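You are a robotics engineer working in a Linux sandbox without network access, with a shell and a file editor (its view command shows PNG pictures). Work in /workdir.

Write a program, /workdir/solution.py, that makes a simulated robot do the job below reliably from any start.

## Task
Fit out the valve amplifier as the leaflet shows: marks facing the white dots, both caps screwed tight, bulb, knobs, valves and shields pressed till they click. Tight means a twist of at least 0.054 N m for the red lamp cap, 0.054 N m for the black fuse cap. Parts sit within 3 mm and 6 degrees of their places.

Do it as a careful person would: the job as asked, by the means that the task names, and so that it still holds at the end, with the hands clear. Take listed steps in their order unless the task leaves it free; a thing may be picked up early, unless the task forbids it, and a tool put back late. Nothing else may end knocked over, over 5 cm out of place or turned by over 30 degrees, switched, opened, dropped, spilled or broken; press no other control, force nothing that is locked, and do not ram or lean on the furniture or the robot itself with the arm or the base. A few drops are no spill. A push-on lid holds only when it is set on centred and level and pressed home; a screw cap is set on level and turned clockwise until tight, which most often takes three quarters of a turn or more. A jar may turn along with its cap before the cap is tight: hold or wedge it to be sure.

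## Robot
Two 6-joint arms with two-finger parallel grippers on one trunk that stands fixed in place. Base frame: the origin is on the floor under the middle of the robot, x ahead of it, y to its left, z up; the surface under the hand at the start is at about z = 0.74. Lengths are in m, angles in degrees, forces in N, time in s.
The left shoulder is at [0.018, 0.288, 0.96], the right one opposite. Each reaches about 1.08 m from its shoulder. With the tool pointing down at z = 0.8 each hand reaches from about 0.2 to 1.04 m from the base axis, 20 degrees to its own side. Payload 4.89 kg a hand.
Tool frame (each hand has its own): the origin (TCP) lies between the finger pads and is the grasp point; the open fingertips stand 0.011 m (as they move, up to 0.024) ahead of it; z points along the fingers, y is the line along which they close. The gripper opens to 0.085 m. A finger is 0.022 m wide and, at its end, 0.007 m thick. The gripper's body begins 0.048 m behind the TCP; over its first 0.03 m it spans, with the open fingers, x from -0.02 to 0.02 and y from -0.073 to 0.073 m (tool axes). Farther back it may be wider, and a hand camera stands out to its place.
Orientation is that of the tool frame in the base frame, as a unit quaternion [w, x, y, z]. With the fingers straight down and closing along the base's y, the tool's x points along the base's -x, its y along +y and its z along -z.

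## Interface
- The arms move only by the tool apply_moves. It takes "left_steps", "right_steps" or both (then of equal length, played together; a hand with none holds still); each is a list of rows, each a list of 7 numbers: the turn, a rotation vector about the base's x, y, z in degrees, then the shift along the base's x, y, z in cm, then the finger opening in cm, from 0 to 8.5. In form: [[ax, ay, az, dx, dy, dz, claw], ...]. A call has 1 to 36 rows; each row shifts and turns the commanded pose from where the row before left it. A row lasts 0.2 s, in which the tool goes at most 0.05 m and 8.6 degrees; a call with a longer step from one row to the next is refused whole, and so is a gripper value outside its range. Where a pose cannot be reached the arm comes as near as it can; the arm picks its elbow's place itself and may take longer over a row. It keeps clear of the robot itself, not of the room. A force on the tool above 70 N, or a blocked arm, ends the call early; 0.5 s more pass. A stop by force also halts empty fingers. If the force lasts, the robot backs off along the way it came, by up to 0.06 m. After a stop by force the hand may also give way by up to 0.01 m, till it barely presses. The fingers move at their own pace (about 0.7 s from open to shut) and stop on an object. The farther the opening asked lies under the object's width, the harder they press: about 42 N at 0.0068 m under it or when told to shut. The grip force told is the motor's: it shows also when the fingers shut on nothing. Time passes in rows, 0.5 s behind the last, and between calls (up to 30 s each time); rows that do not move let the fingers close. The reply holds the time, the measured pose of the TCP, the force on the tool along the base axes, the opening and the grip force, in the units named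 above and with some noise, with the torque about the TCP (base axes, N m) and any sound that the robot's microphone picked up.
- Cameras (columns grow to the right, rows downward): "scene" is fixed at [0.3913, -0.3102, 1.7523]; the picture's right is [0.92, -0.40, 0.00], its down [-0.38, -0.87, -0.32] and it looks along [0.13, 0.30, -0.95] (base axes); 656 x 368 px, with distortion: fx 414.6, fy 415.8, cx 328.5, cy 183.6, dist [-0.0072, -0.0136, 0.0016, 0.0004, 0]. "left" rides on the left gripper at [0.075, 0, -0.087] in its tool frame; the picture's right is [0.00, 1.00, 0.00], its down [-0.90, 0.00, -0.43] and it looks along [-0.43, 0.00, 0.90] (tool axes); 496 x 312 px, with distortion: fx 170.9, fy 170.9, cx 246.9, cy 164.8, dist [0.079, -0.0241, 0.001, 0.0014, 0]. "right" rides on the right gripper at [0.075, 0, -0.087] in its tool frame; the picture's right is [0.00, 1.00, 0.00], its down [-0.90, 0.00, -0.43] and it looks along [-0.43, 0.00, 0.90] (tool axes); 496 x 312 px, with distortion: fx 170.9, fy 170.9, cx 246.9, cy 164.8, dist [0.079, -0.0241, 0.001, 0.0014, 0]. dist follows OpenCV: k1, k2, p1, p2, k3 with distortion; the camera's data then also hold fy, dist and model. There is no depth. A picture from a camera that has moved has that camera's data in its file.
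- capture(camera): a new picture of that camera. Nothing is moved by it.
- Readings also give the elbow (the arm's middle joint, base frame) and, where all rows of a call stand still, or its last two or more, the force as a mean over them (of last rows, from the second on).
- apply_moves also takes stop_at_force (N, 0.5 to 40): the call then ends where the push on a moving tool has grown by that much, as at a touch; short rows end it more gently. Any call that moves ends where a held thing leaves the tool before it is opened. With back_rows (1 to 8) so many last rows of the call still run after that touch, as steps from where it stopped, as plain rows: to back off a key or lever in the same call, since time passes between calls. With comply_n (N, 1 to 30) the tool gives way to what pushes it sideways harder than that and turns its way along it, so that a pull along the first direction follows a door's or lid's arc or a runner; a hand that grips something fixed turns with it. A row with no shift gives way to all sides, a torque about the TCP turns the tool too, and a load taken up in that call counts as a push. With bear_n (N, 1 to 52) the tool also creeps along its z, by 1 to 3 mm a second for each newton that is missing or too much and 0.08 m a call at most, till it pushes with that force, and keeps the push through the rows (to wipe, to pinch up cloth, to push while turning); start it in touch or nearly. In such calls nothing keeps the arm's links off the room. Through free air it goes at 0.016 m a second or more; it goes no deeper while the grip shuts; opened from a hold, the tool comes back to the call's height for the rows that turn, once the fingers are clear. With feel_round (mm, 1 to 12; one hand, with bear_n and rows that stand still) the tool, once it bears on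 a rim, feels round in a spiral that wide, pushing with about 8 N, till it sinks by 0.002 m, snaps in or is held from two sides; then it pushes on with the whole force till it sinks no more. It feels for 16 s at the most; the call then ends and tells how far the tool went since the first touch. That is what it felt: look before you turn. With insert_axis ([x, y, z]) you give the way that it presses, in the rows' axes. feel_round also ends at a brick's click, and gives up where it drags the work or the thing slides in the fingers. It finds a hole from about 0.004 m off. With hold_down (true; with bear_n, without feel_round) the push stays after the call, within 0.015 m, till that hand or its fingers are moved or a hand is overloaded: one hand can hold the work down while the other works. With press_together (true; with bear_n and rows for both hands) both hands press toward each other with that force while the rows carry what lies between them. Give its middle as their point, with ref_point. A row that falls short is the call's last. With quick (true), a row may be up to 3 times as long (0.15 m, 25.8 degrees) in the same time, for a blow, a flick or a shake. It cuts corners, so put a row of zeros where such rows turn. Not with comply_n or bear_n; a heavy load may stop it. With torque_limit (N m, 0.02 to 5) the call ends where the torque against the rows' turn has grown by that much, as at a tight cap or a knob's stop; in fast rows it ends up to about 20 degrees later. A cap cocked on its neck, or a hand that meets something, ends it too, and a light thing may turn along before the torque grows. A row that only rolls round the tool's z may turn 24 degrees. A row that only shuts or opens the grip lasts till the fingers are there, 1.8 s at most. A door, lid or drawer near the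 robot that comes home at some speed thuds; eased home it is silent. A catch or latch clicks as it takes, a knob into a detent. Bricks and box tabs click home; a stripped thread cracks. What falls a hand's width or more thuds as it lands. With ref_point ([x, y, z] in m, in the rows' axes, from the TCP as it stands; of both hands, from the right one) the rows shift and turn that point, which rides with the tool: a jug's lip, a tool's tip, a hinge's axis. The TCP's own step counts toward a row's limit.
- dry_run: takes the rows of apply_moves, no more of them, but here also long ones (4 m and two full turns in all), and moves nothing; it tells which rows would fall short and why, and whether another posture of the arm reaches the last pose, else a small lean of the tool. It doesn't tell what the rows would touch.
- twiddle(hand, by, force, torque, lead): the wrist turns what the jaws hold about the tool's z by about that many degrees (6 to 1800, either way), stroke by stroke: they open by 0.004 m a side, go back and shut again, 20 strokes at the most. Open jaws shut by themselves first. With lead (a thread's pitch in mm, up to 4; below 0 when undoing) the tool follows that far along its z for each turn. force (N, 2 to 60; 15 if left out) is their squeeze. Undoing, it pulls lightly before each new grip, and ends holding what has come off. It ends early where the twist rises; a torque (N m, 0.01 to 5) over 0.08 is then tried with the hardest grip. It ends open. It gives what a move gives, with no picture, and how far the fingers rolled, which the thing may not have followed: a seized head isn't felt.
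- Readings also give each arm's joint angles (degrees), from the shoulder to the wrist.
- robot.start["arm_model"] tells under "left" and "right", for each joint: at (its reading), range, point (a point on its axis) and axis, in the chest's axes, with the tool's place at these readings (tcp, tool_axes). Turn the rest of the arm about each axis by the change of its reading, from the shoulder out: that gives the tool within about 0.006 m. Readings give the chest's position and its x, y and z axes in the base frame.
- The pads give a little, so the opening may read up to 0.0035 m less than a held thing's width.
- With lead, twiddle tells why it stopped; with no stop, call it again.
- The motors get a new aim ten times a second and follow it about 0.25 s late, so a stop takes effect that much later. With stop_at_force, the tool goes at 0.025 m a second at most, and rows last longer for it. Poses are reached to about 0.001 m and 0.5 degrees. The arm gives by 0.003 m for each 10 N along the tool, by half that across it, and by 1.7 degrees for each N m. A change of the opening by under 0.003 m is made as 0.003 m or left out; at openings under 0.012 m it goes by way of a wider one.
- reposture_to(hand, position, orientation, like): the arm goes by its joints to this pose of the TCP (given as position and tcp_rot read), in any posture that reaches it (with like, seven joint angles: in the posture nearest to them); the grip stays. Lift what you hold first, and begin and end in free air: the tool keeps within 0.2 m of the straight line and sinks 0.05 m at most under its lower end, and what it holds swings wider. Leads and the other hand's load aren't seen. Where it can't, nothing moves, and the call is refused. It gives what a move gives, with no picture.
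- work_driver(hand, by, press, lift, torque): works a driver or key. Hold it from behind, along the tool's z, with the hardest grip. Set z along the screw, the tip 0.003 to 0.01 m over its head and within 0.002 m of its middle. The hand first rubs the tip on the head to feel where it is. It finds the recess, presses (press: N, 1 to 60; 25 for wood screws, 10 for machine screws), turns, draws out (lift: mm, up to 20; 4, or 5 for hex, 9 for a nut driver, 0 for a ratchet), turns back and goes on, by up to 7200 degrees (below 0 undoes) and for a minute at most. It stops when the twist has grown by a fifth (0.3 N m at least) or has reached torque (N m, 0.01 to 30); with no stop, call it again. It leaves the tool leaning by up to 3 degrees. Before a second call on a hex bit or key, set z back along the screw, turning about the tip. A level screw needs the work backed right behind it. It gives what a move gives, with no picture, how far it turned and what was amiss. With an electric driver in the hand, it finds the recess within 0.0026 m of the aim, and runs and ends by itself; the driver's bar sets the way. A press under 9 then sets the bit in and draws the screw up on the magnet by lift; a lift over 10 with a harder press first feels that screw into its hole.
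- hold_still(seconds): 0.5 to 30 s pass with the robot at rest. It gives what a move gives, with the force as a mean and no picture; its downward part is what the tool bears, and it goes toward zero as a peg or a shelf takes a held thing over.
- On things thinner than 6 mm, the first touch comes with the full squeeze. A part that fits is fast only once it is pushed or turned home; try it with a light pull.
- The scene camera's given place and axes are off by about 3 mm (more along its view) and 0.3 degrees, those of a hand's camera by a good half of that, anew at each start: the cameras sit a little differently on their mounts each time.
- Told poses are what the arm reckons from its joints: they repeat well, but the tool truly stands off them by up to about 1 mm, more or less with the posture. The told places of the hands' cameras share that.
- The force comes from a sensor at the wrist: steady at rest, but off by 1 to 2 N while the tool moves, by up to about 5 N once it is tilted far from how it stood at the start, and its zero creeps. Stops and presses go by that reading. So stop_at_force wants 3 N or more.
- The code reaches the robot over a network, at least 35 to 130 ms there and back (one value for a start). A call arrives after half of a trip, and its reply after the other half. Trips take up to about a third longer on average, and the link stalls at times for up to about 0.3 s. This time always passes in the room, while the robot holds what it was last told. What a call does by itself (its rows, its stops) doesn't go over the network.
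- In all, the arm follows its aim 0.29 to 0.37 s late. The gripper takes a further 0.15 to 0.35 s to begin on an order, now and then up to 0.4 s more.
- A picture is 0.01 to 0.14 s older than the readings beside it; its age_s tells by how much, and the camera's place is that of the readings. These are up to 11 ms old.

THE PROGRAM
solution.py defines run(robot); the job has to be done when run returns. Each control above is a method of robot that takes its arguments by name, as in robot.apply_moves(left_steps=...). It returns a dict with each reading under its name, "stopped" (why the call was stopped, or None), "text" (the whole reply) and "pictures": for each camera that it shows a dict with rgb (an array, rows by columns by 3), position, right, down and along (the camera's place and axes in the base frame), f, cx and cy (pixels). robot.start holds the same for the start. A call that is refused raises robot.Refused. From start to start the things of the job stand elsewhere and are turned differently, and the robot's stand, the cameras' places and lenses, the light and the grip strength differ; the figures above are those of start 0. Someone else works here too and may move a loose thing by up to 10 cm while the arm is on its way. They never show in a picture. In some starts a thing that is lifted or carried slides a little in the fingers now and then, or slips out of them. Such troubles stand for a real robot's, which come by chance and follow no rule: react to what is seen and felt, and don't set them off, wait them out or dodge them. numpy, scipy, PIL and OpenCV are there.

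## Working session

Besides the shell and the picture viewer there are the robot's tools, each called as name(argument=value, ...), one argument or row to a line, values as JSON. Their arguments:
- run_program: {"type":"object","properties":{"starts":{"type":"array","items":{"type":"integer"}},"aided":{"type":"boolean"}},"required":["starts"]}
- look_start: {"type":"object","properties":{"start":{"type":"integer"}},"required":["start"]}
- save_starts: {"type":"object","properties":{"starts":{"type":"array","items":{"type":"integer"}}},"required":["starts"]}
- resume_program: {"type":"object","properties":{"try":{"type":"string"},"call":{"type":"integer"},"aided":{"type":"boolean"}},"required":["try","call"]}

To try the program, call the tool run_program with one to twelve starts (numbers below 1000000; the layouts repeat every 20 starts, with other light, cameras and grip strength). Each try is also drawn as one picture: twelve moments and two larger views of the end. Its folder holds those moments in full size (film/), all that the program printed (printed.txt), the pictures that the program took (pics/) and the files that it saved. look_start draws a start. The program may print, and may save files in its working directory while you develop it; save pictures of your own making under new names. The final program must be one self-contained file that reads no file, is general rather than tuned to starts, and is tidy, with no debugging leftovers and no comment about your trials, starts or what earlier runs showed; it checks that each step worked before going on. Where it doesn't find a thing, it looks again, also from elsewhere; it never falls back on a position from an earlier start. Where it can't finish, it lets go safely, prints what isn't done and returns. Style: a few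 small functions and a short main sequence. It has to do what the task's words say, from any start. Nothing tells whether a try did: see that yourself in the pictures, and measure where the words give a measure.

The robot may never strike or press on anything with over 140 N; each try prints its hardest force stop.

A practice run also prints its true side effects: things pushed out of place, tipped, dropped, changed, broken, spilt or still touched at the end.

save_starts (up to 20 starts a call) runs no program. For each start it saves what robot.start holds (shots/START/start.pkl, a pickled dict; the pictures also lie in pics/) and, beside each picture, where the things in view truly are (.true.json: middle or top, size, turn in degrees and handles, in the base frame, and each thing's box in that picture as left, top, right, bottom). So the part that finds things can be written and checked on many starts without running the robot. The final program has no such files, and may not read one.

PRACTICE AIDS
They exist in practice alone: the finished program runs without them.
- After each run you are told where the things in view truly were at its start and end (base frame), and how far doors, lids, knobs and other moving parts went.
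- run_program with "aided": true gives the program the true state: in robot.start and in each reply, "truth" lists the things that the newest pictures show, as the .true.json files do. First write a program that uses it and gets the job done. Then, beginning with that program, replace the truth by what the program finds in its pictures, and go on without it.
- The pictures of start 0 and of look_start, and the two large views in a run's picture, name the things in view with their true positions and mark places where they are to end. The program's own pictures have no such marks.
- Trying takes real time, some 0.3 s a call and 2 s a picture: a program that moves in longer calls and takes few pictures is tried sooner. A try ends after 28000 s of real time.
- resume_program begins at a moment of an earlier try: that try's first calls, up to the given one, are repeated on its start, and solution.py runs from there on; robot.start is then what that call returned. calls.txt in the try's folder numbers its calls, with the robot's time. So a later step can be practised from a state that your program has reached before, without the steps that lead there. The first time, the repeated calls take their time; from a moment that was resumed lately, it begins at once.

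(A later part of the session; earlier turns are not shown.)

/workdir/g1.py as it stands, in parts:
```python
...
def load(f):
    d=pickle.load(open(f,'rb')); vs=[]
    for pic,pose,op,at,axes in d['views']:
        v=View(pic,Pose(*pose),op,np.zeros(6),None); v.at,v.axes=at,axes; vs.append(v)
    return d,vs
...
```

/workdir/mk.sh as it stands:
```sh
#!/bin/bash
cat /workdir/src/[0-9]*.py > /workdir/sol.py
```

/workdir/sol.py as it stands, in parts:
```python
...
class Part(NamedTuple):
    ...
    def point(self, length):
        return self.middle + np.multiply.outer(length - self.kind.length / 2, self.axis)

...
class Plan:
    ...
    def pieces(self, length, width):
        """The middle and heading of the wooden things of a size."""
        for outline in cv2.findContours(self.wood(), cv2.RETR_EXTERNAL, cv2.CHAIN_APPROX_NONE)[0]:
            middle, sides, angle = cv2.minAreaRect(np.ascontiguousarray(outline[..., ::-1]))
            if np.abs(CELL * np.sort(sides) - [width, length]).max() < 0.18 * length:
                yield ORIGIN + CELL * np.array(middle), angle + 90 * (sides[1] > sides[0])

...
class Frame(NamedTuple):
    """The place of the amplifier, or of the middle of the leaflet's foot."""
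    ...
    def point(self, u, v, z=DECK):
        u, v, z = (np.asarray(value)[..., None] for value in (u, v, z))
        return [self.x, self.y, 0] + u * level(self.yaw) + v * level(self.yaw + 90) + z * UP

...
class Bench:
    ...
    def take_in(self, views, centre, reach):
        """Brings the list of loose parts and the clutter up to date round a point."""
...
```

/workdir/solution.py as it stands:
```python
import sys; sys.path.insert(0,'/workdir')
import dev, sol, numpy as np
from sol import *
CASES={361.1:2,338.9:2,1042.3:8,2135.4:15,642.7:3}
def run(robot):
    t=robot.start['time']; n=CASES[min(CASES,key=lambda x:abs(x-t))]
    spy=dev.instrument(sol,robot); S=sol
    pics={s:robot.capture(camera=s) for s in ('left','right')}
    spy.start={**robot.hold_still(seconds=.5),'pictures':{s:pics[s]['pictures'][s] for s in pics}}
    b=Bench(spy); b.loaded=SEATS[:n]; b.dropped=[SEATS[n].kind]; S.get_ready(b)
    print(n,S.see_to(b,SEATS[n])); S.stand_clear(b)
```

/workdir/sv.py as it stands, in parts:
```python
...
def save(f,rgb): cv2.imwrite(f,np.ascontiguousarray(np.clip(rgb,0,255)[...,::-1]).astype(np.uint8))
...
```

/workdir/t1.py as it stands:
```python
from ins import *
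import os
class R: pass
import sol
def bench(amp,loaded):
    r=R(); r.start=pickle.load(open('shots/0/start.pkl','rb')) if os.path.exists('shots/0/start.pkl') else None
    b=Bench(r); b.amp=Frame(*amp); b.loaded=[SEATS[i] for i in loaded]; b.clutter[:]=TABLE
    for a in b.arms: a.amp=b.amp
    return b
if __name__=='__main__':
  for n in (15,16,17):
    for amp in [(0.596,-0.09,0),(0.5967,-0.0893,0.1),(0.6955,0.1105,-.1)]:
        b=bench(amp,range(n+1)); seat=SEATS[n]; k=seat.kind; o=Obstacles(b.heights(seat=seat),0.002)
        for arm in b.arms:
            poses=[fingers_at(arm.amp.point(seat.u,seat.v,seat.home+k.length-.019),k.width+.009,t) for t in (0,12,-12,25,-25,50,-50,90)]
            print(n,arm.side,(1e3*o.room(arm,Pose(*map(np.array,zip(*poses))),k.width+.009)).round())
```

resume_program(
  try="056_start609",
  call=859,
  aided=true,
)

```text
start 609: the program ran to its end; ended at 3405 s after 482 calls; force stops 0; side effects: amp bulb on the floor; picture: runs/060_start609/film.png
truly, at the start (base frame, m): mains fuse middle [0.579, -0.31, 0.761], turned -75.0 degrees; small valve middle [0.471, 0.29, 0.75], turned -119.0 degrees; valve shield middle [0.418, -0.026, 0.755], turned -79.0 degrees; small valve middle [0.735, 0.114, 0.75], turned 169.0 degrees; valve shield middle [0.411, -0.156, 0.755], turned -79.0 degrees; small valve middle [0.399, 0.034, 0.75], turned -38.0 degrees; valve shield middle [0.741, -0.184, 0.755], turned -161.0 degrees; power valve middle [0.741, 0.049, 0.756], turned -169.0 degrees; power valve middle [0.73, 0.209, 0.756], turned 84.0 degrees; rectifier valve middle [0.604, 0.307, 0.756], turned -71.0 degrees; cream amplifier knob middle [0.597, -0.233, 0.749], turned 125.0 degrees; black amplifier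 knob middle [0.449, -0.212, 0.749], turned -105.0 degrees; black amplifier knob middle [0.742, -0.011, 0.749], turned 68.0 degrees; black amplifier knob middle [0.417, 0.236, 0.749], turned -99.0 degrees; cream amplifier knob middle [0.476, 0.188, 0.749], turned -42.0 degrees; pilot bulb middle [0.75, -0.273, 0.745], turned -82.0 degrees
truly, at the end (base frame, m): valve shield middle [0.596, -0.008, 0.82], turned -17.0 degrees; valve shield middle [0.596, 0.084, 0.819], turned 157.0 degrees; valve shield middle [0.596, 0.038, 0.82], turned -170.0 degrees; power valve middle [0.741, 0.049, 0.756], turned -169.0 degrees; power valve middle [0.73, 0.209, 0.756], turned 84.0 degrees; rectifier valve middle [0.589, 0.211, 0.775], turned 175.0 degrees; cream amplifier knob middle [0.54, 0.086, 0.802], turned -91.0 degrees; black amplifier knob middle [0.54, -0.04, 0.802], turned -90.0 degrees; black amplifier knob middle [0.54, 0.002, 0.802], turned -89.0 degrees; black amplifier knob middle [0.54, 0.044, 0.802], turned -91.0 degrees; cream amplifier knob middle [0.54, -0.082, 0.802], turned -90.0 degrees; red lamp cap middle [0.514, -0.347, 0.75], turned -55.0 degrees; black fuse cap middle [0.54, -0.168, 0.815], turned 67.0 degrees; maple guitar neck middle [0.493, -0.867, 0.774], turned -90.0 degrees; brown flat box left front ear middle [0.46, 0.688, 0.741], turned to -0.0 degrees (shut 90.0, open 0.0); cork pad middle [0.493, -0.64, 0.75], turned -90.0 degrees
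truly, parts that move: brown flat box left front ear turns from 90 (shut) to 0 (open) degrees: -0 at the start, -0 to -0 on the way, -0 at the end
Trouble: the rectifier is out of reach
Trouble: no rectifier could be picked up
15 False
```

```bash
cd /workdir && for r in 059_start603 060_start609; do grep -v "^  #" runs/$r/log.txt | cut -c1-190 | head -60; done
```

```text
CAL left [ 0.6459 -0.0399  0.0271] [   1.5  -31.3 -113. ] [-0.02 -0.13  0.11]
CAL right [ 0.6456 -0.0404  0.0175] [   0.9  -30.  -108.9] [-0.35  0.17  0.14]
INSPECT 1 small valve [0.56 0.22] h0 fit0.65 wood -> 
INSPECT 2 small valve [0.62 0.22] h0 fit0.65 wood -> 
INSPECT 3 small valve [0.68 0.22] h0 fit0.65 wood -> small valve [0.683 0.222] h0 fit0.93 wood err[0.7 0.6] yaw-90.0
SURVEY 10 weak: []
FIT 8 black knob call 57 t 1192.0
STAYS 4 True [0.2 0.2 0.2 0.3 0.3 0.2 0.6 0.7]
INSPECT 5 black knob [0.586 0.292] h351 fit0.91 -> black knob [0.584 0.293] h-150 fit0.92 err[ 0.5 -0.5] yaw119.0 markerr 1
PICK left black knob [0.584 0.293] h-150 fit0.92 yaw-38 tilt0 open33.3
HELD black knob 18.5 [ 0.1 -0.  30.4]
SET black knob l in6.3 touch[-0.   0.2  9.7]T(0,0,10,0) bear10[0.5 0.1 1. ]T(0,0,1,0)
PRESS black knob bear15 [0.5 0.1 0.9]  T(0,0,1,1)
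PRESS black knob bear22 [ 0.3  0.4 -0.2] * T(0,0,0,0)
MARK 6 -0.8 -1.0
DONE black knob
CAL left [ 0.5958 -0.0402  0.0069] [   0.7  -29.3 -111.1] [ 0.01 -0.01 -0.16]
CAL right [ 0.5957 -0.0398  0.1229] [   2.   -31.9 -110.6] [-0.13  0.17 -0.11]
SURVEY 3 weak: []
FIT 15 rectifier call 49 t 2240.4
STAYS 1 True [0.2 0.2 0.2 0.3 0.3 0.1 0.2 0.1]
ROLL rectifier [0.591 0.204] h85 fit0.83 None
INSPECT 2 rectifier [0.591 0.204] h85 fit0.83 -> rectifier [0.589 0.209] h83 fit0.79 err[-0.1 -1.7] yaw175.0
ROLL rectifier [0.589 0.209] h83 fit0.79 None
ROLL rectifier [0.589 0.209] h83 fit0.79 None
INSPECT 3 rectifier [0.589 0.209] h83 fit0.79 -> 
SAYS Trouble: the rectifier is out of reach call 56
STAYS 4 True [0.1 0.2 0.1 0.2 0.2 0.1 0.1 0.1]
INSPECT 5 rectifier [0.584 0.157] h263 fit0.75 -> 
INSPECT 6 rectifier [0.589 0.221] h87 fit0.82 -> 
INSPECT 7 rectifier [0.584 0.153] h265 fit0.76 -> 
INSPECT 8 rectifier [0.589 0.222] h87 fit0.82 -> 
INSPECT 9 rectifier [0.584 0.153] h265 fit0.76 -> 
INSPECT 10 rectifier [0.589 0.223] h85 fit0.82 -> 
INSPECT 11 rectifier [0.584 0.153] h265 fit0.77 -> 
INSPECT 12 rectifier [0.589 0.222] h85 fit0.82 -> 
INSPECT 13 rectifier [0.584 0.153] h265 fit0.76 -> 
INSPECT 14 rectifier [0.589 0.222] h85 fit0.82 -> 
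INSPECT 15 rectifier [0.584 0.153] h265 fit0.77 -> 
INSPECT 16 rectifier [0.589 0.223] h87 fit0.82 -> 
INSPECT 17 rectifier [0.584 0.153] h267 fit0.76 -> 
INSPECT 18 rectifier [0.589 0.222] h85 fit0.82 -> 
INSPECT 19 rectifier [0.584 0.153] h265 fit0.77 -> 
INSPECT 20 rectifier [0.589 0.223] h87 fit0.81 -> 
SAYS Trouble: no rectifier could be picked up call 94
STAYS 21 True [0.3 0.3 0.4 0.4 0.4 0.2 0.3 0.5]
INSPECT 22 rectifier [0.584 0.153] h265 fit0.77 -> 
INSPECT 23 rectifier [0.589 0.222] h85 fit0.81 -> 
INSPECT 24 rectifier [0.584 0.153] h265 fit0.76 -> 
INSPECT 25 rectifier [0.589 0.223] h85 fit0.83 -> 
INSPECT 26 rectifier [0.584 0.153] h265 fit0.76 -> 
INSPECT 27 rectifier [0.589 0.222] h87 fit0.82 -> 
INSPECT 28 rectifier [0.584 0.153] h265 fit0.76 -> 
INSPECT 29 rectifier [0.589 0.222] h85 fit0.82 -> 
INSPECT 30 rectifier [0.584 0.153] h267 fit0.76 -> 
INSPECT 31 rectifier [0.589 0.222] h85 fit0.82 -> 
INSPECT 32 rectifier [0.584 0.153] h267 fit0.76 -> 
INSPECT 33 rectifier [0.589 0.223] h85 fit0.82 -> 
INSPECT 34 rectifier [0.584 0.152] h265 fit0.76 -> 
INSPECT 35 rectifier [0.589 0.223] h87 fit0.82 -> 
INSPECT 36 rectifier [0.584 0.153] h265 fit0.76 -> 
INSPECT 37 rectifier [0.589 0.222] h87 fit0.82 -> 
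SAYS Trouble: no rectifier could be picked up call 132
STAYS 38 True [0.2 0.4 0.4 0.5 0.3 0.3 0.4 0.5]
INSPECT 39 rectifier [0.584 0.153] h265 fit0.76 -> 
INSPECT 40 rectifier [0.589 0.222] h85 fit0.83 -> 
INSPECT 41 rectifier [0.584 0.152] h265 fit0.76 -> 
INSPECT 42 rectifier [0.589 0.223] h87 fit0.82 -> 
INSPECT 43 rectifier [0.584 0.152] h265 fit0.76 -> 
INSPECT 44 rectifier [0.589 0.223] h85 fit0.82 -> 
INSPECT 45 rectifier [0.584 0.152] h265 fit0.76 -> 
INSPECT 46 rectifier [0.589 0.223] h87 fit0.82 -> 
INSPECT 47 rectifier [0.585 0.153] h265 fit0.76 -> 
INSPECT 48 rectifier [0.589 0.223] h87 fit0.82 -> 
INSPECT 49 rectifier [0.584 0.152] h265 fit0.77 -> 
INSPECT 50 rectifier [0.589 0.223] h87 fit0.82 -> 
```

```bash
cd /workdir; cat > g3.py <<'EOF'
from g1 import *
d,vs=load('runs/056_start609/survey_1.pkl')
b=bench(d['amp'],[]); b.leaflet=Frame(*d['leaflet']); b.take_in(vs,b.amp.point(0,0),0.5)
print(list(b.plan.pieces(.18,.1)), b.plan.rack.sum()); np.save('/workdir/rack609.npy',b.plan.rack)
EOF
python3 g3.py; sed -i "s|S.get_ready(b)|b.plan.rack=np.load('/workdir/rack609.npy'); S.get_ready(b)|; s|print(n,S.see_to(b,SEATS\[n\]))|print(n,S.attempt(b,3,S.fit,SEATS[n],[0.1]))|" solution.py; tail -3 solution.py
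```

```text
[(array([0.616, 0.204]), 180.0)] 4272
    spy.start={**robot.hold_still(seconds=.5),'pictures':{s:pics[s]['pictures'][s] for s in pics}}
    b=Bench(spy); b.loaded=SEATS[:n]; b.dropped=[SEATS[n].kind]; b.plan.rack=np.load('/workdir/rack609.npy'); S.get_ready(b)
    print(n,S.attempt(b,3,S.fit,SEATS[n],[0.1])); S.stand_clear(b)
```

resume_program(
  try="056_start609",
  call=859,
  aided=true,
)

```text
start 609: the program ran to its end; ended at 2451 s after 135 calls; force stops 0; side effects: amp bulb on the floor; picture: runs/061_start609/film.png
truly, at the start (base frame, m): mains fuse middle [0.579, -0.31, 0.761], turned -75.0 degrees; small valve middle [0.471, 0.29, 0.75], turned -119.0 degrees; valve shield middle [0.418, -0.026, 0.755], turned -79.0 degrees; small valve middle [0.735, 0.114, 0.75], turned 169.0 degrees; valve shield middle [0.411, -0.156, 0.755], turned -79.0 degrees; small valve middle [0.399, 0.034, 0.75], turned -38.0 degrees; valve shield middle [0.741, -0.184, 0.755], turned -161.0 degrees; power valve middle [0.741, 0.049, 0.756], turned -169.0 degrees; power valve middle [0.73, 0.209, 0.756], turned 84.0 degrees; rectifier valve middle [0.604, 0.307, 0.756], turned -71.0 degrees; cream amplifier knob middle [0.597, -0.233, 0.749], turned 125.0 degrees; black amplifier knob middle [0.449, -0.212, 0.749], turned -105.0 degrees; black amplifier knob middle [0.742, -0.011, 0.749], turned 68.0 degrees; black amplifier knob middle [0.417, 0.236, 0.749], turned -99.0 degrees; cream amplifier knob middle [0.476, 0.188, 0.749], turned -42.0 degrees; pilot bulb middle [0.75, -0.273, 0.745], turned -82.0 degrees
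truly, at the end (base frame, m): valve shield middle [0.596, -0.008, 0.82], turned -17.0 degrees; small valve middle [0.596, -0.008, 0.818], turned -172.0 degrees; valve shield middle [0.596, 0.084, 0.819], turned 157.0 degrees; valve shield middle [0.596, 0.038, 0.82], turned -170.0 degrees; power valve middle [0.741, 0.049, 0.756], turned -169.0 degrees; power valve middle [0.73, 0.209, 0.756], turned 84.0 degrees; rectifier valve middle [0.596, -0.164, 0.839], turned -91.0 degrees; cream amplifier knob middle [0.54, 0.086, 0.802], turned -91.0 degrees; black amplifier knob middle [0.54, -0.04, 0.802], turned -90.0 degrees; black amplifier knob middle [0.54, 0.002, 0.802], turned -89.0 degrees; black amplifier knob middle [0.54, 0.044, 0.802], turned -91.0 degrees; cream amplifier knob middle [0.54, -0.082, 0.802], turned -90.0 degrees; red lamp cap middle [0.514, -0.347, 0.75], turned -55.0 degrees; black fuse cap middle [0.54, -0.168, 0.815], turned 67.0 degrees; maple guitar neck middle [0.493, -0.867, 0.774], turned -90.0 degrees; brown flat box left front ear middle [0.46, 0.688, 0.741], turned to -0.0 degrees (shut 90.0, open 0.0)
truly, parts that move: brown flat box left front ear turns from 90 (shut) to 0 (open) degrees: -0 at the start, -0 to -0 on the way, -0 at the end
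Trouble: the rectifier has left the fingers
15 True
```

```bash
cd /workdir && ./mk.sh && awk 'length>120{print FILENAME":"FNR}' sol.py; python3 -m pyflakes sol.py 2>&1 | head; cp sol.py sol_v5.py && cp sol.py solution.py
```

```text
python3.13: No module named pyflakes
```

run_program(
  starts=[700,701,702,703,704,705,706,707,708,709,710,711],
)

```text
start 700: the program ran to its end; ended at 2034 s after 882 calls; force stops 0; side effects: none; picture: runs/062_start700/film.png
truly, at the start (base frame, m): mains fuse middle [0.547, -0.242, 0.761], turned -92.0 degrees; small valve middle [0.788, 0.139, 0.75], turned -149.0 degrees; valve shield middle [0.475, -0.303, 0.755], turned 75.0 degrees; small valve middle [0.708, 0.316, 0.75], turned 100.0 degrees; valve shield middle [0.686, -0.191, 0.755], turned 36.0 degrees; small valve middle [0.789, 0.214, 0.75], turned -21.0 degrees; valve shield middle [0.617, -0.321, 0.755], turned 116.0 degrees; power valve middle [0.507, 0.293, 0.755], turned -26.0 degrees; power valve middle [0.44, 0.018, 0.756], turned 106.0 degrees; rectifier valve middle [0.494, 0.195, 0.756], turned -141.0 degrees; cream amplifier knob middle [0.447, -0.078, 0.749], turned -25.0 degrees; black amplifier knob middle [0.646, 0.338, 0.749], turned -120.0 degrees; black amplifier knob middle [0.437, -0.235, 0.749], turned 157.0 degrees; black amplifier knob middle [0.44, 0.243, 0.749], turned 11.0 degrees; cream amplifier knob middle [0.502, -0.129, 0.749], turned -63.0 degrees; pilot bulb middle [0.567, -0.186, 0.745], turned 166.0 degrees
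truly, at the end (base frame, m): small valve middle [0.646, 0.042, 0.818], turned 124.0 degrees; valve shield middle [0.646, 0.088, 0.82], turned -166.0 degrees; small valve middle [0.646, 0.134, 0.818], turned 176.0 degrees; valve shield middle [0.646, 0.042, 0.82], turned -165.0 degrees; small valve middle [0.646, 0.088, 0.818], turned -168.0 degrees; valve shield middle [0.646, 0.134, 0.82], turned 165.0 degrees; power valve middle [0.646, -0.01, 0.832], turned -90.0 degrees; power valve middle [0.646, -0.061, 0.833], turned -88.0 degrees; rectifier valve middle [0.646, -0.114, 0.839], turned -89.0 degrees; cream amplifier knob middle [0.59, -0.032, 0.802], turned -90.0 degrees; black amplifier knob middle [0.59, 0.01, 0.802], turned -89.0 degrees; black amplifier knob middle [0.59, 0.094, 0.802], turned -89.0 degrees; black amplifier knob middle [0.59, 0.052, 0.802], turned -90.0 degrees; cream amplifier knob middle [0.59, 0.136, 0.802], turned -90.0 degrees; red lamp cap middle [0.59, -0.075, 0.81], turned 94.0 degrees; black fuse cap middle [0.59, -0.118, 0.815], turned 91.0 degrees
Trouble: the fuse cap is the wrong way round
Trouble: the shield is the wrong way round
The amplifier is fitted out.

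start 701: the program ran to its end; ended at 2201 s after 967 calls; force stops 0; side effects: none; picture: runs/062_start701/film.png
truly, at the start (base frame, m): mains fuse middle [0.519, -0.29, 0.761], turned -78.0 degrees; small valve middle [0.529, 0.201, 0.75], turned 105.0 degrees; valve shield middle [0.379, 0.001, 0.755], turned 168.0 degrees; small valve middle [0.737, -0.005, 0.75], turned -5.0 degrees; valve shield middle [0.397, -0.154, 0.755], turned 98.0 degrees; small valve middle [0.405, 0.163, 0.75], turned 117.0 degrees; valve shield middle [0.462, -0.159, 0.755], turned 140.0 degrees; power valve middle [0.658, 0.234, 0.756], turned 22.0 degrees; power valve middle [0.752, -0.154, 0.756], turned -9.0 degrees; rectifier valve middle [0.419, 0.082, 0.756], turned -4.0 degrees; cream amplifier knob middle [0.459, -0.338, 0.749], turned 126.0 degrees; black amplifier knob middle [0.761, 0.071, 0.749], turned -133.0 degrees; black amplifier knob middle [0.42, -0.096, 0.749], turned 69.0 degrees; black amplifier knob middle [0.448, -0.239, 0.749], turned -114.0 degrees; cream amplifier knob middle [0.462, 0.007, 0.749], turned 5.0 degrees; pilot bulb middle [0.728, -0.115, 0.745], turned -112.0 degrees
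truly, at the end (base frame, m): small valve middle [0.596, -0.012, 0.818], turned -124.0 degrees; valve shield middle [0.596, 0.034, 0.82], turned -167.0 degrees; small valve middle [0.596, -0.058, 0.818], turned -123.0 degrees; valve shield middle [0.596, -0.058, 0.82], turned -167.0 degrees; small valve middle [0.596, 0.034, 0.818], turned -167.0 degrees; valve shield middle [0.596, -0.012, 0.82], turned -134.0 degrees; power valve middle [0.596, -0.161, 0.833], turned -90.0 degrees; power valve middle [0.596, -0.11, 0.833], turned -90.0 degrees; rectifier valve middle [0.596, -0.214, 0.839], turned -89.0 degrees; cream amplifier knob middle [0.54, -0.132, 0.802], turned -90.0 degrees; black amplifier knob middle [0.54, -0.006, 0.802], turned -90.0 degrees; black amplifier knob middle [0.54, -0.09, 0.802], turned -89.0 degrees; black amplifier knob middle [0.54, -0.048, 0.802], turned -90.0 degrees; cream amplifier knob middle [0.54, 0.036, 0.802], turned -89.0 degrees; red lamp cap middle [0.54, -0.175, 0.81], turned 73.0 degrees; black fuse cap middle [0.54, -0.218, 0.815], turned 92.0 degrees
Trouble: the fingers did not find the fuse cap
Trouble: the fuse cap is the wrong way round
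Trouble: the shield is the wrong way round
Trouble: the shield is the wrong way round
Trouble: the shield is the wrong way round
The amplifier is fitted out.

start 702: the program ran to its end; ended at 1795 s after 784 calls; force stops 0; side effects: none; picture: runs/062_start702/film.png
truly, at the start (base frame, m): mains fuse middle [0.498, -0.223, 0.761], turned -95.0 degrees; small valve middle [0.587, 0.267, 0.75], turned -25.0 degrees; valve shield middle [0.625, -0.244, 0.755], turned -65.0 degrees; small valve middle [0.705, 0.194, 0.75], turned -82.0 degrees; valve shield middle [0.411, -0.229, 0.755], turned 8.0 degrees; small valve middle [0.539, 0.124, 0.75], turned -174.0 degrees; valve shield middle [0.701, -0.254, 0.755], turned -148.0 degrees; power valve middle [0.414, 0.232, 0.756], turned 114.0 degrees; power valve middle [0.381, 0.032, 0.756], turned 131.0 degrees; rectifier valve middle [0.386, -0.128, 0.756], turned -78.0 degrees; cream amplifier knob middle [0.455, -0.095, 0.749], turned 162.0 degrees; black amplifier knob middle [0.448, -0.151, 0.749], turned 153.0 degrees; black amplifier knob middle [0.544, -0.315, 0.749], turned -165.0 degrees; black amplifier knob middle [0.463, -0.005, 0.749], turned 141.0 degrees; cream amplifier knob middle [0.731, -0.156, 0.749], turned 35.0 degrees; pilot bulb middle [0.398, -0.348, 0.745], turned -69.0 degrees
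truly, at the end (base frame, m): small valve middle [0.596, 0.038, 0.818], turned -146.0 degrees; valve shield middle [0.596, 0.038, 0.82], turned 165.0 degrees; small valve middle [0.596, 0.084, 0.818], turned -176.0 degrees; valve shield middle [0.596, 0.084, 0.82], turned -163.0 degrees; small valve middle [0.596, -0.008, 0.818], turned -142.0 degrees; valve shield middle [0.596, -0.008, 0.82], turned -74.0 degrees; power valve middle [0.597, -0.111, 0.833], turned -90.0 degrees; power valve middle [0.596, -0.06, 0.833], turned -89.0 degrees; rectifier valve middle [0.596, -0.164, 0.839], turned -90.0 degrees; cream amplifier knob middle [0.54, -0.082, 0.802], turned -89.0 degrees; black amplifier knob middle [0.54, -0.04, 0.802], turned -90.0 degrees; black amplifier knob middle [0.54, 0.044, 0.802], turned -90.0 degrees; black amplifier knob middle [0.54, 0.002, 0.802], turned -90.0 degrees; cream amplifier knob middle [0.54, 0.086, 0.802], turned -90.0 degrees; red lamp cap middle [0.54, -0.125, 0.81], turned 94.0 degrees; black fuse cap middle [0.54, -0.168, 0.815], turned 94.0 degrees
Trouble: the shield is the wrong way round
The amplifier is fitted out.

start 703: the program ran to its end; ended at 2027 s after 833 calls; force stops 0; side effects: none; picture: runs/062_start703/film.png
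truly, at the start (base frame, m): mains fuse middle [0.606, -0.229, 0.761], turned -109.0 degrees; small valve middle [0.445, -0.08, 0.75], turned -127.0 degrees; valve shield middle [0.498, -0.074, 0.755], turned -114.0 degrees; small valve middle [0.485, 0.27, 0.75], turned -6.0 degrees; valve shield middle [0.794, -0.009, 0.755], turned 154.0 degrees; small valve middle [0.682, 0.221, 0.778], turned -90.0 degrees; valve shield middle [0.656, -0.315, 0.755], turned -28.0 degrees; power valve middle [0.798, 0.121, 0.756], turned -85.0 degrees; power valve middle [0.741, 0.288, 0.756], turned 133.0 degrees; rectifier valve middle [0.745, 0.18, 0.756], turned -105.0 degrees; cream amplifier knob middle [0.559, -0.33, 0.749], turned -57.0 degrees; black amplifier knob middle [0.584, 0.293, 0.749], turned 119.0 degrees; black amplifier knob middle [0.547, -0.247, 0.749], turned -24.0 degrees; black amplifier knob middle [0.485, 0.142, 0.749], turned 69.0 degrees; cream amplifier knob middle [0.523, 0.087, 0.749], turned -84.0 degrees; pilot bulb middle [0.781, -0.179, 0.745], turned -5.0 degrees
truly, at the end (base frame, m): small valve middle [0.646, 0.038, 0.818], turned -177.0 degrees; valve shield middle [0.646, 0.038, 0.82], turned 162.0 degrees; small valve middle [0.646, -0.008, 0.818], turned -179.0 degrees; valve shield middle [0.646, -0.008, 0.82], turned -163.0 degrees; small valve middle [0.646, 0.084, 0.818], turned -113.0 degrees; valve shield middle [0.646, 0.084, 0.82], turned -168.0 degrees; power valve middle [0.646, -0.06, 0.833], turned -89.0 degrees; power valve middle [0.646, -0.111, 0.833], turned -91.0 degrees; rectifier valve middle [0.646, -0.164, 0.839], turned -90.0 degrees; cream amplifier knob middle [0.59, -0.082, 0.802], turned -90.0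 degrees; black amplifier knob middle [0.59, 0.044, 0.802], turned -90.0 degrees; black amplifier knob middle [0.59, -0.04, 0.802], turned -90.0 degrees; black amplifier knob middle [0.59, 0.002, 0.802], turned -90.0 degrees; cream amplifier knob middle [0.59, 0.086, 0.802], turned -89.0 degrees; red lamp cap middle [0.59, -0.125, 0.81], turned 93.0 degrees; black fuse cap middle [0.59, -0.168, 0.815], turned 91.0 degrees
Trouble: the fingers did not find the bulb
Trouble: the fuse cap is the wrong way round
Trouble: the shield is the wrong way round
Trouble: the shield is the wrong way round
The amplifier is fitted out.

start 704: the program ran to its end; ended at 2140 s after 892 calls; force stops 0; side effects: none; picture: runs/062_start704/film.png
truly, at the start (base frame, m): mains fuse middle [0.841, -0.315, 0.761], turned -65.0 degrees; small valve middle [0.756, 0.329, 0.75], turned 173.0 degrees; valve shield middle [0.556, -0.059, 0.755], turned -101.0 degrees; small valve middle [0.721, 0.349, 0.75], turned -116.0 degrees; valve shield middle [0.61, -0.239, 0.755], turned 155.0 degrees; small valve middle [0.79, 0.266, 0.75], turned 108.0 degrees; valve shield middle [0.83, -0.054, 0.755], turned -86.0 degrees; power valve middle [0.472, 0.016, 0.755], turned -59.0 degrees; power valve middle [0.525, 0.267, 0.756], turned -107.0 degrees; rectifier valve middle [0.504, 0.17, 0.756], turned -84.0 degrees; cream amplifier knob middle [0.508, -0.275, 0.749], turned 157.0 degrees; black amplifier knob middle [0.556, 0.028, 0.749], turned -29.0 degrees; black amplifier knob middle [0.849, 0.061, 0.749], turned -177.0 degrees; black amplifier knob middle [0.491, -0.18, 0.749], turned 137.0 degrees; cream amplifier knob middle [0.768, -0.261, 0.749],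 turned -123.0 degrees; pilot bulb middle [0.605, -0.334, 0.745], turned -38.0 degrees
truly, at the end (base frame, m): small valve middle [0.696, -0.008, 0.818], turned -168.0 degrees; valve shield middle [0.696, 0.084, 0.82], turned 165.0 degrees; small valve middle [0.696, 0.038, 0.818], turned 179.0 degrees; valve shield middle [0.696, -0.008, 0.82], turned -167.0 degrees; small valve middle [0.696, 0.084, 0.818], turned 176.0 degrees; valve shield middle [0.696, 0.038, 0.82], turned 167.0 degrees; power valve middle [0.696, -0.111, 0.832], turned -88.0 degrees; power valve middle [0.696, -0.06, 0.833], turned -89.0 degrees; rectifier valve middle [0.697, -0.164, 0.839], turned -89.0 degrees; cream amplifier knob middle [0.64, -0.082, 0.802], turned -91.0 degrees; black amplifier knob middle [0.64, 0.002, 0.802], turned -90.0 degrees; black amplifier knob middle [0.64, 0.044, 0.802], turned -90.0 degrees; black amplifier knob middle [0.64, -0.04, 0.802], turned -90.0 degrees; cream amplifier knob middle [0.64, 0.086, 0.802], turned -89.0 degrees; red lamp cap middle [0.64, -0.125, 0.81], turned 96.0 degrees; black fuse cap middle [0.64, -0.168, 0.815], turned 95.0 degrees
Trouble: the fingers did not find the fuse cap
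Trouble: the fuse cap is the wrong way round
Trouble: the shield is the wrong way round
Trouble: the shield is the wrong way round
Trouble: the shield is the wrong way round
The amplifier is fitted out.

start 705: the program ran to its end; ended at 1955 s after 817 calls; force stops 0; side effects: none; picture: runs/062_start705/film.png
truly, at the start (base frame, m): mains fuse middle [0.575, -0.298, 0.761], turned -98.0 degrees; small valve middle [0.62, 0.205, 0.75], turned -121.0 degrees; valve shield middle [0.683, -0.379, 0.755], turned 89.0 degrees; small valve middle [0.748, -0.055, 0.75], turned 38.0 degrees; valve shield middle [0.446, -0.234, 0.755], turned -45.0 degrees; small valve middle [0.658, 0.138, 0.75], turned -102.0 degrees; valve shield middle [0.492, -0.381, 0.755], turned -48.0 degrees; power valve middle [0.383, -0.014, 0.756], turned -146.0 degrees; power valve middle [0.377, 0.059, 0.756], turned -145.0 degrees; rectifier valve middle [0.389, 0.12, 0.756], turned 128.0 degrees; cream amplifier knob middle [0.586, -0.367, 0.749], turned -134.0 degrees; black amplifier knob middle [0.452, -0.132, 0.749], turned -156.0 degrees; black amplifier knob middle [0.389, -0.162, 0.749], turned -165.0 degrees; black amplifier knob middle [0.461, 0.02, 0.749], turned -164.0 degrees; cream amplifier knob middle [0.743, 0.037, 0.749], turned -149.0 degrees; pilot bulb middle [0.409, -0.296, 0.745], turned 175.0 degrees
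truly, at the end (base frame, m): small valve middle [0.596, -0.012, 0.818], turned 168.0 degrees; valve shield middle [0.596, -0.058, 0.82], turned -177.0 degrees; small valve middle [0.596, 0.034, 0.818], turned -168.0 degrees; valve shield middle [0.596, -0.012, 0.82], turned 165.0 degrees; small valve middle [0.596, -0.058, 0.818], turned -146.0 degrees; valve shield middle [0.596, 0.034, 0.82], turned -177.0 degrees; power valve middle [0.596, -0.161, 0.833], turned -89.0 degrees; power valve middle [0.596, -0.11, 0.833], turned -90.0 degrees; rectifier valve middle [0.596, -0.214, 0.839], turned -89.0 degrees; cream amplifier knob middle [0.54, -0.132, 0.802], turned -91.0 degrees; black amplifier knob middle [0.54, -0.09, 0.802], turned -89.0 degrees; black amplifier knob middle [0.54, -0.006, 0.802], turned -90.0 degrees; black amplifier knob middle [0.54, -0.048, 0.802], turned -90.0 degrees; cream amplifier knob middle [0.54, 0.036, 0.802], turned -91.0 degrees; red lamp cap middle [0.54, -0.175, 0.81], turned 92.0 degrees; black fuse cap middle [0.54, -0.218, 0.815], turned 94.0 degrees
The amplifier is fitted out.

start 706: the program ran to its end; ended at 1940 s after 817 calls; force stops 0; side effects: none; picture: runs/062_start706/film.png
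truly, at the start (base frame, m): mains fuse middle [0.563, -0.169, 0.761], turned -96.0 degrees; small valve middle [0.456, 0.027, 0.75], turned -102.0 degrees; valve shield middle [0.684, -0.223, 0.755], turned -125.0 degrees; small valve middle [0.562, 0.379, 0.75], turned 156.0 degrees; valve shield middle [0.765, -0.209, 0.755], turned 169.0 degrees; small valve middle [0.715, 0.394, 0.75], turned -148.0 degrees; valve shield middle [0.485, -0.103, 0.755], turned 69.0 degrees; power valve middle [0.507, 0.089, 0.756], turned 52.0 degrees; power valve middle [0.409, 0.184, 0.755], turned -51.0 degrees; rectifier valve middle [0.73, 0.274, 0.756], turned 47.0 degrees; cream amplifier knob middle [0.458, 0.191, 0.749], turned 13.0 degrees; black amplifier knob middle [0.624, 0.397, 0.749], turned 176.0 degrees; black amplifier knob middle [0.791, -0.087, 0.749], turned 0.0 degrees; black amplifier knob middle [0.779, 0.078, 0.749], turned -117.0 degrees; cream amplifier knob middle [0.516, 0.029, 0.749], turned 95.0 degrees; pilot bulb middle [0.692, -0.163, 0.745], turned 175.0 degrees
truly, at the end (base frame, m): small valve middle [0.646, 0.184, 0.818], turned -178.0 degrees; valve shield middle [0.646, 0.138, 0.82], turned -167.0 degrees; small valve middle [0.646, 0.092, 0.818], turned 104.0 degrees; valve shield middle [0.646, 0.092, 0.82], turned -165.0 degrees; small valve middle [0.646, 0.138, 0.818], turned 178.0 degrees; valve shield middle [0.646, 0.184, 0.82], turned 178.0 degrees; power valve middle [0.646, -0.011, 0.833], turned -87.0 degrees; power valve middle [0.646, 0.04, 0.832], turned -90.0 degrees; rectifier valve middle [0.646, -0.064, 0.839], turned -90.0 degrees; cream amplifier knob middle [0.59, 0.018, 0.802], turned -91.0 degrees; black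 amplifier knob middle [0.59, 0.102, 0.802], turned -90.0 degrees; black amplifier knob middle [0.59, 0.144, 0.802], turned -90.0 degrees; black amplifier knob middle [0.59, 0.06, 0.802], turned -89.0 degrees; cream amplifier knob middle [0.59, 0.186, 0.802], turned -90.0 degrees; red lamp cap middle [0.59, -0.025, 0.81], turned 93.0 degrees; black fuse cap middle [0.59, -0.068, 0.815], turned 93.0 degrees
Trouble: the shield is the wrong way round
Trouble: the shield is the wrong way round
The amplifier is fitted out.

start 707: the program ran to its end; ended at 2036 s after 854 calls; force stops 0; side effects: none; picture: runs/062_start707/film.png
truly, at the start (base frame, m): mains fuse middle [0.564, -0.181, 0.761], turned -68.0 degrees; small valve middle [0.704, 0.364, 0.75], turned 81.0 degrees; valve shield middle [0.419, -0.148, 0.755], turned 96.0 degrees; small valve middle [0.725, 0.312, 0.75], turned -9.0 degrees; valve shield middle [0.44, -0.032, 0.755], turned -26.0 degrees; small valve middle [0.74, 0.161, 0.75], turned -54.0 degrees; valve shield middle [0.863, -0.185, 0.755], turned 136.0 degrees; power valve middle [0.695, 0.42, 0.756], turned 156.0 degrees; power valve middle [0.442, 0.269, 0.756], turned -100.0 degrees; rectifier valve middle [0.408, 0.367, 0.756], turned -128.0 degrees; cream amplifier knob middle [0.747, -0.061, 0.749], turned -176.0 degrees; black amplifier knob middle [0.386, 0.074, 0.749], turned -28.0 degrees; black amplifier knob middle [0.403, 0.204, 0.749], turned -70.0 degrees; black amplifier knob middle [0.45, 0.139, 0.749], turned 18.0 degrees; cream amplifier knob middle [0.369, 0.274, 0.749], turned -88.0 degrees; pilot bulb middle [0.559, -0.09, 0.745], turned -99.0 degrees
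truly, at the end (base frame, m): small valve middle [0.596, 0.142, 0.818], turned 175.0 degrees; valve shield middle [0.596, 0.234, 0.82], turned 177.0 degrees; small valve middle [0.596, 0.234, 0.818], turned -168.0 degrees; valve shield middle [0.596, 0.188, 0.82], turned 166.0 degrees; small valve middle [0.596, 0.188, 0.818], turned 176.0 degrees; valve shield middle [0.596, 0.142, 0.82], turned 165.0 degrees; power valve middle [0.596, 0.039, 0.833], turned -90.0 degrees; power valve middle [0.596, 0.09, 0.833], turned -88.0 degrees; rectifier valve middle [0.596, -0.014, 0.839], turned -90.0 degrees; cream amplifier knob middle [0.54, 0.236, 0.802], turned -89.0 degrees; black amplifier knob middle [0.54, 0.152, 0.802], turned -90.0 degrees; black amplifier knob middle [0.54, 0.194, 0.802], turned -91.0 degrees; black amplifier knob middle [0.54, 0.11, 0.802], turned -90.0 degrees; cream amplifier knob middle [0.54, 0.068, 0.802], turned -90.0 degrees; red lamp cap middle [0.54, 0.025, 0.81], turned 94.0 degrees; black fuse cap middle [0.54, -0.018, 0.815], turned 92.0 degrees
Trouble: the fuse cap is the wrong way round
Trouble: the shield is the wrong way round
The amplifier is fitted out.

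start 708: the program ran to its end; ended at 2166 s after 912 calls; force stops 0; side effects: none; picture: runs/062_start708/film.png
truly, at the start (base frame, m): mains fuse middle [0.679, -0.178, 0.761], turned -92.0 degrees; small valve middle [0.439, 0.329, 0.75], turned 146.0 degrees; valve shield middle [0.491, 0.095, 0.755], turned 174.0 degrees; small valve middle [0.776, 0.379, 0.75], turned 55.0 degrees; valve shield middle [0.6, -0.125, 0.755], turned -175.0 degrees; small valve middle [0.542, 0.444, 0.75], turned 155.0 degrees; valve shield middle [0.734, -0.102, 0.755], turned -10.0 degrees; power valve middle [0.465, 0.383, 0.756], turned 130.0 degrees; power valve middle [0.711, 0.466, 0.756], turned 142.0 degrees; rectifier valve middle [0.481, 0.222, 0.756], turned 6.0 degrees; cream amplifier knob middle [0.543, -0.127, 0.749], turned -133.0 degrees; black amplifier knob middle [0.514, 0.161, 0.749], turned 122.0 degrees; black amplifier knob middle [0.459, -0.04, 0.749], turned 95.0 degrees; black amplifier knob middle [0.773, 0.101, 0.749], turned 76.0 degrees; cream amplifier knob middle [0.464, -0.086, 0.749], turned -163.0 degrees; pilot bulb middle [0.77, -0.007, 0.745], turned 39.0 degrees
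truly, at the end (base frame, m): small valve middle [0.646, 0.188, 0.818], turned -169.0 degrees; valve shield middle [0.646, 0.234, 0.82], turned 163.0 degrees; small valve middle [0.646, 0.234, 0.818], turned 178.0 degrees; valve shield middle [0.646, 0.188, 0.82], turned -107.0 degrees; small valve middle [0.646, 0.142, 0.818], turned -124.0 degrees; valve shield middle [0.646, 0.142, 0.82], turned 165.0 degrees; power valve middle [0.646, 0.09, 0.833], turned -89.0 degrees; power valve middle [0.646, 0.039, 0.833], turned -90.0 degrees; rectifier valve middle [0.646, -0.014, 0.839], turned -88.0 degrees; cream amplifier knob middle [0.59, 0.068, 0.802], turned -90.0 degrees; black amplifier knob middle [0.59, 0.194, 0.802], turned -90.0 degrees; black amplifier knob middle [0.59, 0.152, 0.802], turned -90.0 degrees; black amplifier knob middle [0.59, 0.11, 0.802], turned -90.0 degrees; cream amplifier knob middle [0.59, 0.236, 0.802], turned -90.0 degrees; red lamp cap middle [0.59, 0.025, 0.81], turned 94.0 degrees; black fuse cap middle [0.59, -0.018, 0.815], turned 95.0 degrees
Trouble: the arm was stopped on its way: stopped in row 6 (right hand): the held thing left the tool; the commanded pose is now the measured one
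Trouble: the shield is the wrong way round
Trouble: the shield is the wrong way round
The amplifier is fitted out.

start 709: the program ran to its end; ended at 2156 s after 945 calls; force stops 0; side effects: none; picture: runs/062_start709/film.png
truly, at the start (base frame, m): mains fuse middle [0.579, -0.31, 0.761], turned -75.0 degrees; small valve middle [0.471, 0.29, 0.75], turned -119.0 degrees; valve shield middle [0.418, -0.026, 0.755], turned -79.0 degrees; small valve middle [0.735, 0.114, 0.75], turned 169.0 degrees; valve shield middle [0.411, -0.156, 0.755], turned -79.0 degrees; small valve middle [0.399, 0.034, 0.75], turned -38.0 degrees; valve shield middle [0.741, -0.184, 0.755], turned -161.0 degrees; power valve middle [0.741, 0.049, 0.756], turned -169.0 degrees; power valve middle [0.73, 0.209, 0.756], turned 84.0 degrees; rectifier valve middle [0.604, 0.307, 0.756], turned -71.0 degrees; cream amplifier knob middle [0.597, -0.233, 0.749], turned 125.0 degrees; black amplifier knob middle [0.449, -0.212, 0.749], turned -105.0 degrees; black amplifier knob middle [0.742, -0.011, 0.749], turned 68.0 degrees; black amplifier knob middle [0.417, 0.236, 0.749], turned -99.0 degrees; cream amplifier knob middle [0.476, 0.188, 0.749], turned -42.0 degrees; pilot bulb middle [0.75, -0.273, 0.745], turned -82.0 degrees
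truly, at the end (base frame, m): small valve middle [0.596, 0.084, 0.818], turned -172.0 degrees; valve shield middle [0.596, -0.008, 0.82], turned 152.0 degrees; small valve middle [0.596, -0.008, 0.818], turned 119.0 degrees; valve shield middle [0.596, 0.084, 0.82], turned 166.0 degrees; small valve middle [0.596, 0.038, 0.818], turned -168.0 degrees; valve shield middle [0.596, 0.038, 0.82], turned -165.0 degrees; power valve middle [0.596, -0.06, 0.833], turned -89.0 degrees; power valve middle [0.596, -0.111, 0.833], turned -89.0 degrees; rectifier valve middle [0.597, -0.164, 0.839], turned -90.0 degrees; cream amplifier knob middle [0.54, 0.086, 0.802], turned -89.0 degrees; black amplifier knob middle [0.54, 0.002, 0.802], turned -90.0 degrees; black amplifier knob middle [0.54, -0.04, 0.802], turned -91.0 degrees; black amplifier knob middle [0.54, 0.044, 0.802], turned -90.0 degrees; cream amplifier knob middle [0.54, -0.082, 0.802], turned -90.0 degrees; red lamp cap middle [0.54, -0.125, 0.81], turned 93.0 degrees; black fuse cap middle [0.54, -0.168, 0.815], turned 93.0 degrees
Trouble: the fingers did not find the black knob
Trouble: the shield is the wrong way round
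The amplifier is fitted out.

start 710: the program ran to its end; ended at 2070 s after 895 calls; force stops 0; side effects: none; picture: runs/062_start710/film.png
truly, at the start (base frame, m): mains fuse middle [0.69, -0.366, 0.761], turned -112.0 degrees; small valve middle [0.657, 0.231, 0.75], turned -6.0 degrees; valve shield middle [0.505, -0.237, 0.755], turned -176.0 degrees; small valve middle [0.613, 0.247, 0.75], turned 117.0 degrees; valve shield middle [0.503, -0.144, 0.755], turned -36.0 degrees; small valve middle [0.474, 0.061, 0.75], turned 70.0 degrees; valve shield middle [0.496, -0.299, 0.755], turned 101.0 degrees; power valve middle [0.542, 0.194, 0.755], turned 167.0 degrees; power valve middle [0.506, 0.119, 0.755], turned 160.0 degrees; rectifier valve middle [0.836, 0.107, 0.756], turned -70.0 degrees; cream amplifier knob middle [0.842, -0.097, 0.749], turned -173.0 degrees; black amplifier knob middle [0.832, -0.153, 0.749], turned -18.0 degrees; black amplifier knob middle [0.568, -0.105, 0.749], turned -111.0 degrees; black amplifier knob middle [0.567, -0.215, 0.749], turned 140.0 degrees; cream amplifier knob middle [0.53, -0.391, 0.749], turned 91.0 degrees; pilot bulb middle [0.845, -0.353, 0.745], turned -77.0 degrees
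truly, at the end (base frame, m): small valve middle [0.696, -0.058, 0.818], turned 116.0 degrees; valve shield middle [0.696, -0.012, 0.82], turned 166.0 degrees; small valve middle [0.696, -0.012, 0.818], turned -137.0 degrees; valve shield middle [0.696, 0.034, 0.82], turned -177.0 degrees; small valve middle [0.696, 0.034, 0.818], turned -168.0 degrees; valve shield middle [0.696, -0.058, 0.82], turned 166.0 degrees; power valve middle [0.696, -0.161, 0.833], turned -90.0 degrees; power valve middle [0.696, -0.11, 0.833], turned -89.0 degrees; rectifier valve middle [0.697, -0.214, 0.839], turned -89.0 degrees; cream amplifier knob middle [0.64, -0.132, 0.802], turned -91.0 degrees; black amplifier knob middle [0.64, -0.09, 0.802], turned -90.0 degrees; black amplifier knob middle [0.64, -0.006, 0.802], turned -89.0 degrees; black amplifier knob middle [0.64, -0.048, 0.802], turned -89.0 degrees; cream amplifier knob middle [0.64, 0.036, 0.802], turned -91.0 degrees; red lamp cap middle [0.64, -0.175, 0.81], turned 98.0 degrees; black fuse cap middle [0.64, -0.218, 0.815], turned 93.0 degrees
Trouble: the fuse cap is the wrong way round
Trouble: the shield is the wrong way round
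Trouble: the shield is the wrong way round
The amplifier is fitted out.

start 711: the program ran to its end; ended at 2080 s after 916 calls; force stops 0; side effects: none; picture: runs/062_start711/film.png
truly, at the start (base frame, m): small valve middle [0.797, 0.119, 0.75], turned -8.0 degrees; valve shield middle [0.629, -0.195, 0.755], turned -146.0 degrees; small valve middle [0.492, 0.34, 0.75], turned -135.0 degrees; valve shield middle [0.815, -0.113, 0.755], turned -168.0 degrees; small valve middle [0.757, 0.193, 0.75], turned -163.0 degrees; valve shield middle [0.49, -0.082, 0.755], turned 125.0 degrees; power valve middle [0.64, 0.356, 0.755], turned 30.0 degrees; power valve middle [0.692, 0.341, 0.755], turned 16.0 degrees; rectifier valve middle [0.466, 0.228, 0.757], turned 129.0 degrees; cream amplifier knob middle [0.503, 0.024, 0.749], turned -72.0 degrees; black amplifier knob middle [0.493, 0.109, 0.749], turned -110.0 degrees; black amplifier knob middle [0.688, -0.299, 0.749], turned -109.0 degrees; black amplifier knob middle [0.442, 0.034, 0.749], turned 100.0 degrees; cream amplifier knob middle [0.547, 0.347, 0.749], turned 86.0 degrees; pilot bulb middle [0.819, -0.268, 0.745], turned -170.0 degrees; red lamp cap middle [0.784, 0.007, 0.75], turned 48.0 degrees
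truly, at the end (base frame, m): small valve middle [0.646, 0.042, 0.818], turned -168.0 degrees; valve shield middle [0.646, 0.042, 0.82], turned -140.0 degrees; small valve middle [0.646, 0.134, 0.818], turned 178.0 degrees; valve shield middle [0.646, 0.134, 0.82], turned 165.0 degrees; small valve middle [0.646, 0.088, 0.818], turned 169.0 degrees; valve shield middle [0.646, 0.088, 0.819], turned -135.0 degrees; power valve middle [0.646, -0.061, 0.833], turned -88.0 degrees; power valve middle [0.646, -0.01, 0.833], turned -89.0 degrees; rectifier valve middle [0.646, -0.114, 0.839], turned -90.0 degrees; cream amplifier knob middle [0.59, 0.136, 0.802], turned -91.0 degrees; black amplifier knob middle [0.59, 0.094, 0.802], turned -90.0 degrees; black amplifier knob middle [0.59, 0.01, 0.802], turned -90.0 degrees; black amplifier knob middle [0.59, 0.052, 0.802], turned -90.0 degrees; cream amplifier knob middle [0.59, -0.032, 0.802], turned -91.0 degrees; red lamp cap middle [0.59, -0.075, 0.81], turned 92.0 degrees; black fuse cap middle [0.59, -0.118, 0.815], turned 91.0 degrees
Trouble: the shield is the wrong way round
Trouble: the shield is the wrong way round
The amplifier is fitted out.
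```

```bash
cd /workdir; grep -n twiddle runs/062_start701/calls.txt; grep -n twiddle runs/062_start700/calls.txt; tail -2 runs/062_start701/calls.txt
```

```text
246:246 586.3 s twiddle
247:247 607.2 s twiddle
248:248 619.2 s twiddle
260:260 649.3 s twiddle
294:294 778.6 s twiddle
295:295 800.6 s twiddle
296:296 812.6 s twiddle
311:311 846.2 s twiddle
192:192 490.9 s twiddle
193:193 512.4 s twiddle
194:194 524.7 s twiddle
206:206 557.3 s twiddle
259:259 733.6 s twiddle
260:260 755.2 s twiddle
261:261 767.0 s twiddle
270:270 796.3 s twiddle
966 2195.3 s apply_moves
967 2200.8 s apply_moves
```

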